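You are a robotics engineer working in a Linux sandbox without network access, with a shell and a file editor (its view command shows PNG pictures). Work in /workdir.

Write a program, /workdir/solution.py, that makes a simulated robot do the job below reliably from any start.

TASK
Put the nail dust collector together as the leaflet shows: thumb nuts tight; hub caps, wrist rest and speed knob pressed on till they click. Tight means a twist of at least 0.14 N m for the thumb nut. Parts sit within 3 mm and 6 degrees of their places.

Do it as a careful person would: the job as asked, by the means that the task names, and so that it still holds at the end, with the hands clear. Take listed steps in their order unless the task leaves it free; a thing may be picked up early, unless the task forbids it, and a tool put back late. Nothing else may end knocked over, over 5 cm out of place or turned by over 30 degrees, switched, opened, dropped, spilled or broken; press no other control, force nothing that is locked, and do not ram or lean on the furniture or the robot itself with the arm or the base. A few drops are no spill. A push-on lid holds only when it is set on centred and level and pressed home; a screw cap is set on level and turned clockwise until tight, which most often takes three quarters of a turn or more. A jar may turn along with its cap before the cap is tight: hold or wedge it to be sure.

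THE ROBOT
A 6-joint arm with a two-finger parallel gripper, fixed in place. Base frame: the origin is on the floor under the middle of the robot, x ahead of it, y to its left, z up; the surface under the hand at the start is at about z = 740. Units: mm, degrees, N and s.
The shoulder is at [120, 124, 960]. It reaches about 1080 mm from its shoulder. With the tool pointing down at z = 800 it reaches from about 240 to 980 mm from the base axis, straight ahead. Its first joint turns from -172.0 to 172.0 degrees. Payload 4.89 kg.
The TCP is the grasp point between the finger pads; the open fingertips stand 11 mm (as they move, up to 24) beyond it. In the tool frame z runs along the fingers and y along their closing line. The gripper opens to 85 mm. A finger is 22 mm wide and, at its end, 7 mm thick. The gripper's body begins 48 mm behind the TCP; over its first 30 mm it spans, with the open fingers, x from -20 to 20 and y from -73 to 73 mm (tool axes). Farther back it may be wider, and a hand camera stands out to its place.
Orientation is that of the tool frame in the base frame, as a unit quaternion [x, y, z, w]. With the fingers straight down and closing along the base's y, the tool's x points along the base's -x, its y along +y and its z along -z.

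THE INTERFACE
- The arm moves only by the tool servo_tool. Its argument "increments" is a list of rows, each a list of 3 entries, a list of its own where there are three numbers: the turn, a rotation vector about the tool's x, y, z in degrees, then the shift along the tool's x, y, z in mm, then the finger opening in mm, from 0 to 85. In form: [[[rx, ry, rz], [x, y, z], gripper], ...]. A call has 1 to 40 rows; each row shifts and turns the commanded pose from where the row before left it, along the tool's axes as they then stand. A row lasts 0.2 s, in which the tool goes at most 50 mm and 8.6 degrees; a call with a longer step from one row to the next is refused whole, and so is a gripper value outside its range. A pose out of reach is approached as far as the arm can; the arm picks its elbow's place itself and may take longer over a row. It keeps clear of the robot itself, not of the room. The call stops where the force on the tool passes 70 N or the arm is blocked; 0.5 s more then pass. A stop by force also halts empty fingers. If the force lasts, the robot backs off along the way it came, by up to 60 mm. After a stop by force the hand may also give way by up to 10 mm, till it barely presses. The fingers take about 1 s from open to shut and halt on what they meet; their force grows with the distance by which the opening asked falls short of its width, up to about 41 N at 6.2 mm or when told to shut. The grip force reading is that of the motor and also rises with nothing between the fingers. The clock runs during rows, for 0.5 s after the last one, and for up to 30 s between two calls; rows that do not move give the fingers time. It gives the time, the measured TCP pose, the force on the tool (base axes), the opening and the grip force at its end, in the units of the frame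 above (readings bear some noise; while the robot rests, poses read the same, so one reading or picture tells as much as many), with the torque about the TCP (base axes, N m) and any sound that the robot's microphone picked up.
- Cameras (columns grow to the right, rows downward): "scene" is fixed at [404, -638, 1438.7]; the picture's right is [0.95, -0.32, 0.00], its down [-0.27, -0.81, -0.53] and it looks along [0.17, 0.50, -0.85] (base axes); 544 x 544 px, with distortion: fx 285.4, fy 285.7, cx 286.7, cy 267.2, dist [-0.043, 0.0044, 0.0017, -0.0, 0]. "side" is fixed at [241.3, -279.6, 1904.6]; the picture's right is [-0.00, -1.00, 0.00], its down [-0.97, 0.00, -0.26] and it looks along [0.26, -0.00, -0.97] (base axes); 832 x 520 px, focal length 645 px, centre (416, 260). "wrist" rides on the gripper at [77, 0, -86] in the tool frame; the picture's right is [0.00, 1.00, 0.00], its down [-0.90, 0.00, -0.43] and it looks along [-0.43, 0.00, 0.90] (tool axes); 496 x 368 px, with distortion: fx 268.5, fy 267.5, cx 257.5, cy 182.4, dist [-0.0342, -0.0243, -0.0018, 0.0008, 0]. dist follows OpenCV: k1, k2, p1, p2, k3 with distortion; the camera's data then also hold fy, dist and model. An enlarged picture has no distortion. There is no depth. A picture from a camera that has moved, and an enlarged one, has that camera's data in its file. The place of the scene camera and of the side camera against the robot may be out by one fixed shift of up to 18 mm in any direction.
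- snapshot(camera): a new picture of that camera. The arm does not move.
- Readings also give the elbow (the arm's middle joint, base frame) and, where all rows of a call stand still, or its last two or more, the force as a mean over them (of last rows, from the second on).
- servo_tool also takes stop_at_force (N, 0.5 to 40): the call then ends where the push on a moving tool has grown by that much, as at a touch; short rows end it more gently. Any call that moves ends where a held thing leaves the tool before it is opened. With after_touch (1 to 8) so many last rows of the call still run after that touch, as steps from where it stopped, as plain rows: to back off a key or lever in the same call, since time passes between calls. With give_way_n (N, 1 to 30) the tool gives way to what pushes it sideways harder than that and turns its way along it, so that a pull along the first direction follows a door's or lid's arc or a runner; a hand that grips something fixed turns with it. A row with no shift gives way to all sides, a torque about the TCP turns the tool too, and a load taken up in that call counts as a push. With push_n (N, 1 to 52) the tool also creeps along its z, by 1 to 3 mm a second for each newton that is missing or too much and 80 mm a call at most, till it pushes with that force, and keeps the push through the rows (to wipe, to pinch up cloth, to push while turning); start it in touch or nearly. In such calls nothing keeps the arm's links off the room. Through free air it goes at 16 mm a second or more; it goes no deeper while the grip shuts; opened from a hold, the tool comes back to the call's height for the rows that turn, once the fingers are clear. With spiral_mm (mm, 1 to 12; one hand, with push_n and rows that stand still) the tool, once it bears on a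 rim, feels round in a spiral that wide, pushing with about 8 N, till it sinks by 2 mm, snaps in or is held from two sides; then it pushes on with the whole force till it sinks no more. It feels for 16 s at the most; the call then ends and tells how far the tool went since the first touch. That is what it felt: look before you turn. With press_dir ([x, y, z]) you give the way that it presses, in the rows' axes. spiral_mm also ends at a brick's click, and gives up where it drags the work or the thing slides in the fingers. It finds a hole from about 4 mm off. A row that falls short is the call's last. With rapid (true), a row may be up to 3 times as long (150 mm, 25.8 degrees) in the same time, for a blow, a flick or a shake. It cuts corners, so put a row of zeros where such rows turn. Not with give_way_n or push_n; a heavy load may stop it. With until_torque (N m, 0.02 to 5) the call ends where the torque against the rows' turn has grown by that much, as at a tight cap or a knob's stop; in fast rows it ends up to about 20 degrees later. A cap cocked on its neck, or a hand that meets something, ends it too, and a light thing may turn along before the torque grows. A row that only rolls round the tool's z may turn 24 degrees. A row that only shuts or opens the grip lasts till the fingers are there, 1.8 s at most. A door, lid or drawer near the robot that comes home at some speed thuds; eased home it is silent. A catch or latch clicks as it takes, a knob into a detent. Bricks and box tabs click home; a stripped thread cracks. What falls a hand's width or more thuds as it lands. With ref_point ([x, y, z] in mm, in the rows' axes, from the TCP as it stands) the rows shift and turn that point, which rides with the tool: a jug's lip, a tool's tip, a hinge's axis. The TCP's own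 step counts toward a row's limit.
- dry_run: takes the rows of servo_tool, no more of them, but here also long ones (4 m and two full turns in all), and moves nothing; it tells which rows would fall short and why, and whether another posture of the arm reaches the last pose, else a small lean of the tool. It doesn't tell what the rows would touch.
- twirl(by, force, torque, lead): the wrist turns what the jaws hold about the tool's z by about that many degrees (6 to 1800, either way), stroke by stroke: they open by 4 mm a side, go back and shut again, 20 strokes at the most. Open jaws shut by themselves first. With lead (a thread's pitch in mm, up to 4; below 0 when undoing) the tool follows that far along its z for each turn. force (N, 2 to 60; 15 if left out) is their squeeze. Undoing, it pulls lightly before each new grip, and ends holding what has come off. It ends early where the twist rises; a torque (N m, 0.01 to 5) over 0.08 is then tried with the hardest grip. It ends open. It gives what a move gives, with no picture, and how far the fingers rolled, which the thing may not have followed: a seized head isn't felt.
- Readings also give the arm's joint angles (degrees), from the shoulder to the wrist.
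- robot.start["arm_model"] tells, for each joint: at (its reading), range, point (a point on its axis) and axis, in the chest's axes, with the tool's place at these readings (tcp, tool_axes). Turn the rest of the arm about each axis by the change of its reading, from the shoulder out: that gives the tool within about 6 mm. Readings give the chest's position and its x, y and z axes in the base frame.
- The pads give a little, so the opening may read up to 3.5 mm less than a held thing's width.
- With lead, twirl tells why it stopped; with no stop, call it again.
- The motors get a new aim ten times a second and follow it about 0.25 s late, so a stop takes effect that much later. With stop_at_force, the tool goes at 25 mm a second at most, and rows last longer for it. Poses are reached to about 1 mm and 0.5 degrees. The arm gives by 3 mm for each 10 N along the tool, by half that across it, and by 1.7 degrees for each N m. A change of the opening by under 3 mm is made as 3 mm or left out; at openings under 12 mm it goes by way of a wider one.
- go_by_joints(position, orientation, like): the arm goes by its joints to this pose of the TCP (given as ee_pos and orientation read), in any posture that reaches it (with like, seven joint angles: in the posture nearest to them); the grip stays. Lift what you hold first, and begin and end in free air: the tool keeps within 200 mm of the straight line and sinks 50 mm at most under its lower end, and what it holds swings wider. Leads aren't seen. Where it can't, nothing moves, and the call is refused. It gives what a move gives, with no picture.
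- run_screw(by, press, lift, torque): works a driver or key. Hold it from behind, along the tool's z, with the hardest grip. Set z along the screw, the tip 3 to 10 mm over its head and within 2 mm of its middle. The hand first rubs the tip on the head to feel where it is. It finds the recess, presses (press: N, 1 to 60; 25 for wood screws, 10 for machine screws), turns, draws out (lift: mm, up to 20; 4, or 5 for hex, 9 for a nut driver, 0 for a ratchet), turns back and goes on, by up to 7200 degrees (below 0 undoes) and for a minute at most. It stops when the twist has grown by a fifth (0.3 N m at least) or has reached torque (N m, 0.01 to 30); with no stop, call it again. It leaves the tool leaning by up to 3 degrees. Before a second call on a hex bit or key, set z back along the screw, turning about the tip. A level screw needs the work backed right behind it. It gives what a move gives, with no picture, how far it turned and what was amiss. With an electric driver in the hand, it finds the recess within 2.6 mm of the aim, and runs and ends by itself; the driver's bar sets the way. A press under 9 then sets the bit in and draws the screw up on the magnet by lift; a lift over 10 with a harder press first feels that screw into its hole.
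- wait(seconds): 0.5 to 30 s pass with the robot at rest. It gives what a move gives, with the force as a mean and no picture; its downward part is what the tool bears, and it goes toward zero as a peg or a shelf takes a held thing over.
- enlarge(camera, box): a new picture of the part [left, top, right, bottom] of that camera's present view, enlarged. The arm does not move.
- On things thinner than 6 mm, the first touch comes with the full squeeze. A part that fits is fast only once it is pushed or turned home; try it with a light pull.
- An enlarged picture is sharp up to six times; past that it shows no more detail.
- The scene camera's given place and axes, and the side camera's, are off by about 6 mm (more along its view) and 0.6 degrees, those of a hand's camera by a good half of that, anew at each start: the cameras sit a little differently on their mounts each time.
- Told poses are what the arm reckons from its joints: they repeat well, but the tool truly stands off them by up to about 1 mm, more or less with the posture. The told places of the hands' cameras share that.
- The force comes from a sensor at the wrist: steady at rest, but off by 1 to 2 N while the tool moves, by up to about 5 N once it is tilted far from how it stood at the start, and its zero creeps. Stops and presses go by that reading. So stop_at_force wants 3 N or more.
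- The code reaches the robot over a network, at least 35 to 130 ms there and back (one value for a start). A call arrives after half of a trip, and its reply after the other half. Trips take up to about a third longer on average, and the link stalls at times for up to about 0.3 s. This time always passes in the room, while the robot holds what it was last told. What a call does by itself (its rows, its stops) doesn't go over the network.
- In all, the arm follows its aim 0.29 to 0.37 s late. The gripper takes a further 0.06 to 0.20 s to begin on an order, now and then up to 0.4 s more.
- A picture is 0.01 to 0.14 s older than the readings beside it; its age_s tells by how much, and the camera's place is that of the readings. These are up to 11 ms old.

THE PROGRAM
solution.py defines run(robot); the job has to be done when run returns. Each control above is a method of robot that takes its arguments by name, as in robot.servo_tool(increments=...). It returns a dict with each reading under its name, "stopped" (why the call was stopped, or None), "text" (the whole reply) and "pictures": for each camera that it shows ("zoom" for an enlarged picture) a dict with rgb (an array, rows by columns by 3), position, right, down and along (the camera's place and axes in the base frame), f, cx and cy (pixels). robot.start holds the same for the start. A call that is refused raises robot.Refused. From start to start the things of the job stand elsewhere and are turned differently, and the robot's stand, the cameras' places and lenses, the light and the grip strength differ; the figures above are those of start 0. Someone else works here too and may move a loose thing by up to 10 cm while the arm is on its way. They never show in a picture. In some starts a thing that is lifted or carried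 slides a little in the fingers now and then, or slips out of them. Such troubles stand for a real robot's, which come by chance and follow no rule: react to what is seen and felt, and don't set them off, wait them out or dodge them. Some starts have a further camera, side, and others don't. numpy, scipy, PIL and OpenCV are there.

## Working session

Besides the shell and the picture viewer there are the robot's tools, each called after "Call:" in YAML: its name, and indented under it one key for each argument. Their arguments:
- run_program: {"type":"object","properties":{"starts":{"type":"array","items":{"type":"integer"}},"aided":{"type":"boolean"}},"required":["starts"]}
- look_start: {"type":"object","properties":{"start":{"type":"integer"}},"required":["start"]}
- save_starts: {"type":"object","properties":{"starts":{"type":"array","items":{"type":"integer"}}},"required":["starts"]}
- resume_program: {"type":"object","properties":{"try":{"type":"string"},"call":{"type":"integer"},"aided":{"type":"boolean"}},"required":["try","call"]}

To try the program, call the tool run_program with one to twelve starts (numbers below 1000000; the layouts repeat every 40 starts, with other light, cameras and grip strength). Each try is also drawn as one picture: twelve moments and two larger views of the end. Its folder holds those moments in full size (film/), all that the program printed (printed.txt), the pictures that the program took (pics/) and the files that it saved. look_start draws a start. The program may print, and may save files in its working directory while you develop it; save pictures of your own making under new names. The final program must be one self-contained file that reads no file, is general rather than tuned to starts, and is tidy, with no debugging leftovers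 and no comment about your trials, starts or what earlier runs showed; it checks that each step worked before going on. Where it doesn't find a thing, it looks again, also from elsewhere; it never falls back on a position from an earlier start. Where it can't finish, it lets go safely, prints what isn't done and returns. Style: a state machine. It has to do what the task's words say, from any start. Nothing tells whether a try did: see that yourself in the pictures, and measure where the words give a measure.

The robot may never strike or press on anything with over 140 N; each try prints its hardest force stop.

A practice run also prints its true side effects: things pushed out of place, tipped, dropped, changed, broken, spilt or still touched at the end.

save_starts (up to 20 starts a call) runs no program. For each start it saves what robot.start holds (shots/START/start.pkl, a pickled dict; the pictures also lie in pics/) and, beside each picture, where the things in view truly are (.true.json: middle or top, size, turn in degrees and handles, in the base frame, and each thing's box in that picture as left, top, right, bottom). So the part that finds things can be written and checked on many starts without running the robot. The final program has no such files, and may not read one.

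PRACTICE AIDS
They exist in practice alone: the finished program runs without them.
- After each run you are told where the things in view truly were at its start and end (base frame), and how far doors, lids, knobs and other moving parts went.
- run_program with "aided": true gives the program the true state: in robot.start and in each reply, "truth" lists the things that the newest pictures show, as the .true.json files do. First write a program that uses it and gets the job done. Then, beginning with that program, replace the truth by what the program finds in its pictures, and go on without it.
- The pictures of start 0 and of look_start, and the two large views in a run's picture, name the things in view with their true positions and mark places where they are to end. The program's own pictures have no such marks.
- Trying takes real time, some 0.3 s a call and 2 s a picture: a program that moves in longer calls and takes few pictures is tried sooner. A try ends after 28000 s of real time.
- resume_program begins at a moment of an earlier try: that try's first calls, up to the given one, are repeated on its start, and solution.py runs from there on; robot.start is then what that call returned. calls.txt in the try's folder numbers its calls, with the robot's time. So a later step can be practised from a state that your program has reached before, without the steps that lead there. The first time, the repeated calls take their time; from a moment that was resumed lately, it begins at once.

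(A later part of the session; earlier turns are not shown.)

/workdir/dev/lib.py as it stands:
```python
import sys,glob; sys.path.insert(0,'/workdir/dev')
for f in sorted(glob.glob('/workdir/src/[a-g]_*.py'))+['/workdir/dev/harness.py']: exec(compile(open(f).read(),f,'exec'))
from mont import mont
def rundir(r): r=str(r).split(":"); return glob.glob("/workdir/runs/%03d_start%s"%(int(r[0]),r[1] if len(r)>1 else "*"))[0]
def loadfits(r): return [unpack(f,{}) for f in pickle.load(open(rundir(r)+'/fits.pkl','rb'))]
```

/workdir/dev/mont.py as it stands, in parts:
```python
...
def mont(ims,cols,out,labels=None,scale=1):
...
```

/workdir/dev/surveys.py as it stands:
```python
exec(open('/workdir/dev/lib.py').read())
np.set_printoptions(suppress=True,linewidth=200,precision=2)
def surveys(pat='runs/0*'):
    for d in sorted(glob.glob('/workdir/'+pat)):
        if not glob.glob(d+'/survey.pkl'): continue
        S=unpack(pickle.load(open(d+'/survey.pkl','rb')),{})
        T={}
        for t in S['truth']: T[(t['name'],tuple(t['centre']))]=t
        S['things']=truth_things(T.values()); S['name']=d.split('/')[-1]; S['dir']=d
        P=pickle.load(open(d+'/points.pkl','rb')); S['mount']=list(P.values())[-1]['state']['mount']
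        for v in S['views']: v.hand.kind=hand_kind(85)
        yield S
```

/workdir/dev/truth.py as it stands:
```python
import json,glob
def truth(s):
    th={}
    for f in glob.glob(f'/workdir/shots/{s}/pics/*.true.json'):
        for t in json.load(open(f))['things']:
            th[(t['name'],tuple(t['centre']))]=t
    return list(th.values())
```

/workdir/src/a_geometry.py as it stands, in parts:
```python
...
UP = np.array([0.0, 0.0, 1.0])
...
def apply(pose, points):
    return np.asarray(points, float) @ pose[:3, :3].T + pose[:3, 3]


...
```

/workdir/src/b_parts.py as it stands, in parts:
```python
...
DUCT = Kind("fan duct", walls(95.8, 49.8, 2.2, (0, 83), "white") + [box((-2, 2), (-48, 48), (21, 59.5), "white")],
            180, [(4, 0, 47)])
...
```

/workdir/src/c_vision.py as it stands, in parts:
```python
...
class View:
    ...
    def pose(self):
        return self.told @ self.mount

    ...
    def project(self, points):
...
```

View /workdir/tmp/a.png

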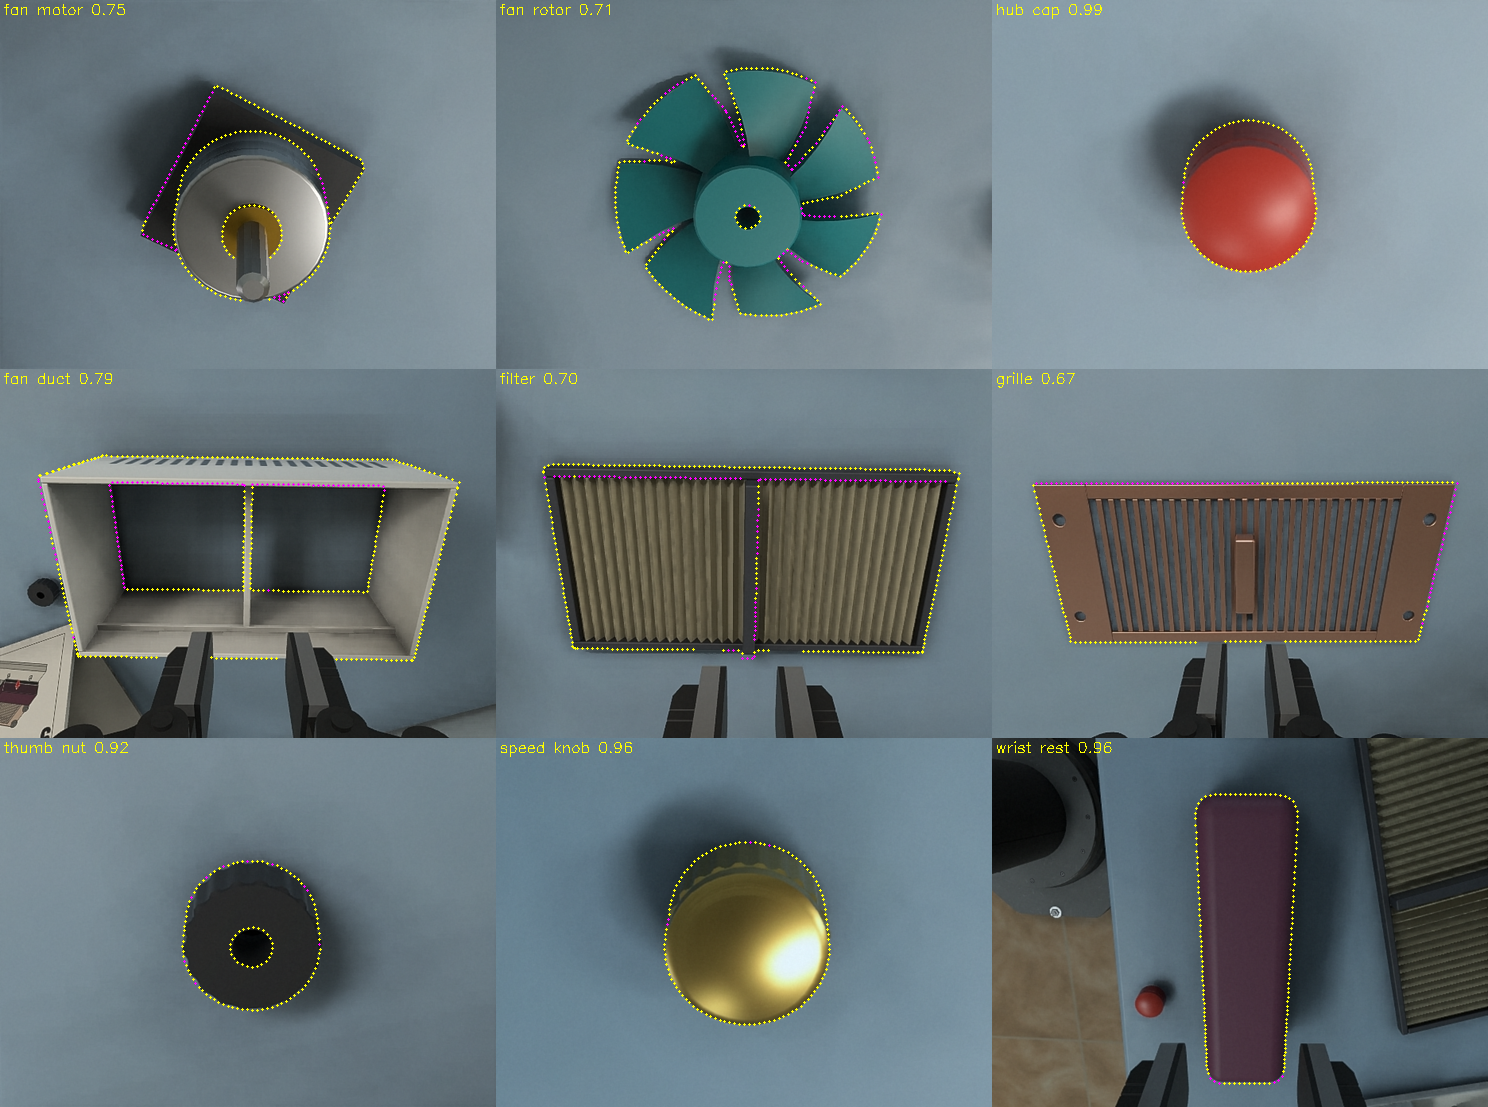

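```bash
cd /workdir && grep -v "fit[0-9]" runs/008_start7/log.txt | cut -c1-170 | grep -A7 -E "insert" | grep -v -E "choose|locate|pick|carry|check" | head -60; echo; grep -E "twirl|TEXT|push_n|screw|press" runs/011_start12/log.txt runs/012_start12/log.txt -h| cut -c1-330 | head -50
```

```text
grep: runs/008_start7/log.txt: No such file or directory
grep: runs/011_start12/log.txt: No such file or directory
grep: runs/012_start12/log.txt: No such file or directory
```

```bash
cd /workdir && grep -v "fit[0-9]" runs/008_start7/printed.txt | cut -c1-150 | grep -A5 -E "insert" | grep -v -E "choose|locate|pick|carry|check|^--" | head -44; echo; grep -E "twirl|TEXT|push_n|screw|press" runs/011_start12/printed.txt runs/012_start12/printed.txt -h| cut -c1-420 | head -40
```

```text
#37 insert fan motor t=69 real=50 
   #39 servo_tool {'stop_at_force': 5} z=798.7 F=[0.6, 0.7, 0.8] T=[-0.1, 0.08, 0.02] gap=31.6 stop=None {}
   #40 servo_tool {'stop_at_force': 5} z=793.2 F=[1.1, 0.4, -0.5] T=[-0.05, 0.21, 0.01] gap=31.6 stop=stopped in row 7: the force on the tool changed 
   #41 servo_tool {'push_n': 10, 'spiral_mm': 4} z=786.9 F=[1.9, -0.1, 1.1] T=[0.08, 0.11, -0.01] gap=31.6 stop=stopped in row 10: it sank and bears a
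      TEXT joints allow a turn about the tool's z of: [60.0, -280.0] | the tool went since the first touch: [-1.1, 0.3, 0.2] | stopped in row 10: it s
#41 release fan motor t=81 real=63 height 0.1

#82 _screw thumb nut t=150 real=88 
   #84 twirl {'by': 180, 'force': 20, 'torque': 0.2, 'lead': 1} z=869.4 F=[-0.3, -0.3, 0.0] T=[0.03, -0.05, 0.02] gap=30.8 stop= {'fingers rolled': 180.0, 'strokes': 2}
      TEXT fingers rolled: 180.0 | strokes: 2
   #86 twirl {'by': 360, 'force': 20, 'torque': 0.2, 'lead': 1} z=868.9 F=[-0.2, -0.6, 0.3] T=[0.08, -0.04, 0.01] gap=29.6 stop= {'fingers rolled': 360.0, 'strokes': 3}
      TEXT fingers rolled: 360.0 | strokes: 3
   #88 twirl {'by': 720, 'force': 20, 'torque': 0.2, 'lead': 1} z=868.5 F=[0.0, -0.3, 0.1] T=[0.05, -0.02, 0.01] gap=29.6 stop= {'fingers rolled': 720.0, 'strokes': 5}
      TEXT fingers rolled: 720.0 | strokes: 5
   #90 twirl {'by': 1080, 'force': 20, 'torque': 0.2, 'lead': 1} z=867.0 F=[-0.4, -0.7, 0.1] T=[0.09, -0.07, 0.03] gap=30.8 stop= {'fingers rolled': 910.0, 'strokes': 6}
      TEXT fingers rolled: 910.0 | strokes: 6
   #92 twirl {'by': 720, 'force': 20, 'torque': 0.2, 'lead': 1} z=865.4 F=[-0.6, -0.6, -0.2] T=[0.08, -0.11, 0.03] gap=29.6 stop= {'fingers rolled': 720.0, 'strokes': 5}
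      TEXT fingers rolled: 720.0 | strokes: 5
#108 press speed knob t=378 real=274 height 1.1
   #109 servo_tool {'push_n': 30, 'spiral_mm': 3} z=800.0 F=[-0.3, -1.6, -1.9] T=[0.11, -0.16, 0.06] gap=26.1 stop=row 10: it sank and bears again, or is held from two sides {'the tool went since the first touch': [-1.1, 0.5, -2.5], 'heard': 'snap'}
#127 press wrist rest t=416 real=310 height 5.6
   #128 servo_tool {'push_n': 30, 'spiral_mm': 3} z=835.7 F=[-0.5, -2.1, 3.2] T=[0.4, -0.02, -0.17] gap=44.9 stop=row 10: it sank and bears again, or is held from two sides {'the tool went since the first touch': [-0.2, -0.2, -4.8], 'heard': 'snap'}
```

```bash
cd /workdir && grep -h -v "fit[0-9]" runs/009_start7/printed.txt runs/011_start{19,32,33}/printed.txt runs/011_start{19,32,33}/log.txt 2>/dev/null | grep -E "insert|press|release|push_n|twirl|screw|stop=[a-zT]" | sed -e 's/servo_tool//; s/the tool went since the first touch/went/; s/T=\[[^]]*\]//; s/stopped in //; s/the force on the tool changed.*/TOUCH/; s/real=[0-9]*//; s/it sank and bears again, or is held from two sides/SANK/' | cut -c1-230 | head -90; ls runs/012_start12; tail -30 runs/012_start12/log.txt | cut -c1-250
```

```text
#53 insert fan motor t=106  
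   #62  {'stop_at_force': 5} z=793.3 F=[0.2, 0.5, 0.6]  gap=32.0 stop=row 7: TOUCH {}
   #63  {'push_n': 10, 'spiral_mm': 4} z=786.4 F=[0.2, 0.8, 2.3]  gap=32.0 stop=row 10: SANK {'went': [-0.4, 0.1, -6.9]}
#63 release fan motor t=122  height -0.1
#77 insert fan rotor t=149  
   #80  {'stop_at_force': 5} z=813.8 F=[1.5, -0.1, 1.3]  gap=28.1 stop=row 23: TOUCH {}
#80 release fan rotor t=159  height -0.5
#94 insert fan rotor t=188  
   #97  {'stop_at_force': 5} z=814.2 F=[0.6, 1.0, 1.6]  gap=29.6 stop=row 23: TOUCH {}
#97 release fan rotor t=197  height -0.5
#110 insert hub cap t=221  
   #119  {'stop_at_force': 5} z=829.3 F=[0.5, 0.4, 1.0]  gap=17.6 stop=row 8: TOUCH {}
#119 press hub cap t=234  height 6.1
   #120  {'push_n': 30, 'spiral_mm': 3} z=820.0 F=[-0.2, 0.5, 3.5]  gap=17.6 stop=row 10: SANK {'went': [-0.3, 0.3, -9.1], 'heard': 'snap'}
#120 release hub cap t=238  height -3.2
#133 insert hub cap t=260  
   #136  {'stop_at_force': 5} z=829.5 F=[0.7, 0.5, 1.5]  gap=17.9 stop=row 7: TOUCH {}
#136 press hub cap t=266  height 5.9
   #137  {'push_n': 30, 'spiral_mm': 3} z=820.0 F=[0.6, 0.5, 3.1]  gap=17.9 stop=row 10: SANK {'went': [-0.8, 0.2, -9.4], 'heard': 'snap'}
#137 release hub cap t=270  height -3.6
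#149 insert fan duct t=300  
   #152  {'stop_at_force': 5} z=826.0 F=[1.3, 1.0, -0.9]  gap=3.9 stop=row 11: TOUCH {}
   #153  {'push_n': 10, 'spiral_mm': 4} z=822.9 F=[1.2, 1.1, 1.4]  gap=3.9 stop=row 10: SANK {'went': [-1.0, -1.8, -2.2]}
#153 release fan duct t=318  height -0.4
#169 insert filter t=346  
#172 release filter t=356  height -1.1
#188 insert grille t=385  
   #191  {'stop_at_force': 5} z=864.2 F=[0.5, 0.1, 1.7]  gap=12.1 stop=row 15: TOUCH {}
#191 release grille t=393  height -1.4
#207 insert thumb nut t=420  
   #216  {'stop_at_force': 5} z=874.3 F=[1.0, 1.3, 1.0]  gap=19.5 stop=row 7: TOUCH {}
#216 screw thumb nut t=433  height 8.6
   #217 twirl {'by': 1800, 'force': 30, 'torque': 0.2, 'lead': 2} z=871.2 F=[0.8, 1.3, 0.8]  gap=30.4 stop= {'fingers rolled': 1100.0, 'strokes': 7}
#217 release thumb nut t=500  height 5.5
   #228  {} z=905.3 F=[0.9, 0.4, 0.6]  gap=10.5 stop=row 16: the held thing left the tool {'heard': 'thud'}
#39 insert fan duct t=72  
   #42  {'stop_at_force': 5} z=822.2 F=[0.1, -0.4, 0.3]  gap=4.1 stop=row 13: TOUCH {}
#42 release fan duct t=81  height -0.4
#58 insert grille t=109  
   #65  {'stop_at_force': 5} z=880.4 F=[0.2, -0.7, 0.6]  gap=11.9 stop=row 3: TOUCH {}
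   #66  {'push_n': 10, 'spiral_mm': 4} z=867.2 F=[0.0, -1.0, -0.1]  gap=11.9 stop=row 10: SANK {'went': [-0.2, -3.0, -13.2]}
#66 release grille t=123  height 3.3
#78 insert thumb nut t=143  
   #85  {'stop_at_force': 5} z=873.9 F=[-1.0, -0.1, 1.0]  gap=19.0 stop=row 7: TOUCH {}
#85 _screw thumb nut t=152  
   #87 twirl {'by': 180, 'force': 20, 'torque': 0.2, 'lead': 1} z=873.9 F=[0.0, 0.0, -0.4]  gap=29.6 stop= {'fingers rolled': 180.0, 'strokes': 2}
   #89 twirl {'by': 360, 'force': 20, 'torque': 0.2, 'lead': 1} z=873.3 F=[-0.1, -0.2, 0.1]  gap=29.2 stop= {'fingers rolled': 360.0, 'strokes': 3}
   #91 twirl {'by': 720, 'force': 20, 'torque': 0.2, 'lead': 1} z=871.3 F=[-0.2, 0.0, 0.1]  gap=29.2 stop= {'fingers rolled': 720.0, 'strokes': 5}
   #93 twirl {'by': 1080, 'force': 20, 'torque': 0.2, 'lead': 1} z=868.9 F=[0.0, 0.0, 0.4]  gap=29.2 stop= {'fingers rolled': 950.0, 'strokes': 6}
   #95 twirl {'by': 720, 'force': 20, 'torque': 0.2, 'lead': 1} z=868.4 F=[-0.4, -0.2, 0.2]  gap=29.6 stop=the twist at the wrist rose to the torque asked for {'fingers rolled': 248.0, 'strokes': 4}
#96 release thumb nut t=346  height 3.3
#109 insert speed knob t=366  
   #116  {'stop_at_force': 5} z=810.5 F=[1.5, 0.0, 0.3]  gap=25.8 stop=row 7: TOUCH {}
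#116 press speed knob t=376  height 8.4
   #117  {'push_n': 30, 'spiral_mm': 3} z=800.4 F=[0.8, -0.6, -1.2]  gap=25.8 stop=row 10: SANK {'went': [0.7, 0.1, -2.7], 'heard': 'snap'}
#117 release speed knob t=383  height -1.7
#131 insert wrist rest t=407  
   #138  {'stop_at_force': 5} z=845.5 F=[0.3, -0.5, -0.6]  gap=44.9 stop=row 7: TOUCH {}
#138 press wrist rest t=418  height 10.6
   #139  {'push_n': 30, 'spiral_mm': 3} z=835.1 F=[-1.4, -1.3, -1.4]  gap=44.9 stop=row 10: SANK {'went': [0.3, 0.6, -1.1], 'heard': 'snap'}
#139 release wrist rest t=425  height 0.2
#37 insert fan duct t=72  
   #44  {'stop_at_force': 5} z=825.8 F=[-1.3, 2.0, -0.9]  gap=4.0 stop=row 12: TOUCH {}
   #45  {'push_n': 10, 'spiral_mm': 4} z=822.6 F=[-0.4, -0.3, -0.8]  gap=4.0 stop=row 10: SANK {'went': [0.0, -1.0, -2.5]}
#45 release fan duct t=93  height -0.8
#58 insert grille t=117  
   #65  {'stop_at_force': 5} z=863.6 F=[-0.3, 0.0, -0.5]  gap=12.0 stop=row 15: TOUCH {}
#65 release grille t=129  height -0.6
#78 insert thumb nut t=151  
   #81  {'stop_at_force': 5} z=875.1 F=[-0.4, -0.1, 0.4]  gap=19.6 stop=row 8: TOUCH {}
#81 _screw thumb nut t=157  
   #83 twirl {'by': 180, 'force': 20, 'torque': 0.2, 'lead': 1} z=875.1 F=[-0.6, -0.3, 0.6]  gap=30.4 stop= {'fingers rolled': 180.0, 'strokes': 2}
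   #85 twirl {'by': 360, 'force': 20, 'torque': 0.2, 'lead': 1} z=874.8 F=[-0.8, 0.2, 0.1]  gap=29.6 stop= {'fingers rolled': 360.0, 'strokes': 3}
   #87 twirl {'by': 720, 'force': 20, 'torque': 0.2, 'lead': 1} z=873.0 F=[0.1, -0.1, 0.2]  gap=29.6 stop= {'fingers rolled': 720.0, 'strokes': 5}
   #89 twirl {'by': 1080, 'force': 20, 'torque': 0.2, 'lead': 1} z=870.9 F=[-0.2, -0.1, -0.4]  gap=29.3 stop= {'fingers rolled': 950.0, 'strokes': 6}
   #91 twirl {'by': 720, 'force': 20, 'torque': 0.2, 'lead': 1} z=870.9 F=[-0.1, -0.2, 0.9]  gap=29.6 stop=the twist at the wrist rose to the torque asked for {'fingers rolled': 506.0, 'strokes': 5}
#92 release thumb nut t=358  height 3.8
#104 insert speed knob t=379  
   #111  {'stop_at_force': 5} z=805.6 F=[-1.7, -0.8, -0.2]  gap=24.9 stop=row 11: TOUCH {}
#111 press speed knob t=389  height 3.8
   #112  {'push_n': 30, 'spiral_mm': 3} z=801.6 F=[-0.5, -0.2, 1.1]  gap=24.9 stop=row 10: SANK {'went': [0.3, -0.1, -1.4], 'heard': 'snap'}
#112 release speed knob t=396  height -0.2
#126 insert wrist rest t=424  
   #130  {'stop_at_force': 5} z=846.1 F=[0.9, -1.4, -1.2]  gap=44.8 stop=row 7: TOUCH {}
#130 press wrist rest t=432  height 9.6
   #131  {'push_n': 30, 'spiral_mm': 3} z=837.6 F=[-1.8, -7.0, 4.8]  gap=45.2 stop= {'went': [-2.7, -0.4, 0.5]}
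#131 release wrist rest t=450  height 1.1
#37 insert fan duct t=73  
   #44  {'stop_at_force': 5} z=822.7 F=[0.1, -1.2, -1.5]  gap=4.0 stop=row 13: TOUCH {}
#44 release fan duct t=88  height 0.4
calls.txt
film
film.png
pics
printed.txt
solution.pytail: cannot open 'runs/012_start12/log.txt' for reading: No such file or directory
```

```bash
cd /workdir && cat > tmp/o2.py <<'E'
exec(open('/workdir/dev/surveys.py').read())
from truth import truth
Y={}
for s in range(40):
    for t in truth(s): Y.setdefault(t['name'],[]).append(t['yaw'])
for k,v in Y.items(): print(k,min(v),max(v))
print([t for t in truth(0) if 'duct' in t['name']][0])
ims=[];L=[]
for S in surveys('runs/013*'):
    d=[t for t in S['things'] if t.kind is DUCT][0]; best={}
    for v in S['views']:
        v.mount=S['mount']; e=apply(inv(d.pose),v.pose[:3,3]); x,y=v.project([d.place+40*UP])[0].astype(int)
        if 70<x<426 and 60<y<300 and abs(e[1])>130 and abs(e[1])>best.get(np.sign(e[1]),(0,))[0]: best[np.sign(e[1])]=(abs(e[1]),v.rgb[y-60:y+60,x-70:x+70])
    for k,(a,im) in best.items(): ims.append(cv2.resize(im,None,fx=2,fy=2,interpolation=cv2.INTER_CUBIC)); L.append('%s %d'%(S['name'][4:],k))
mont(ims,5,'tmp/a.png',labels=L)
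E
python3 tmp/o2.py
```

```text
dust collector base -180.0 90.0
fan motor -180.0 170.0
fan rotor -175.0 179.0
fan duct -134.0 178.0
pleated filter -127.0 111.0
grille -179.0 168.0
hub cap -165.0 178.0
thumb nut -173.0 180.0
wrist rest -149.0 110.0
speed knob -179.0 177.0
{'name': 'fan duct', 'centre': [790.0, 94.0, 781.0], 'size': [192.0, 100.0, 83.0], 'yaw': -120.0, 'tilt': 0, 'foot_top_z': [740.0, 823.0], 'box': [304, 140, 342, 198]}
```

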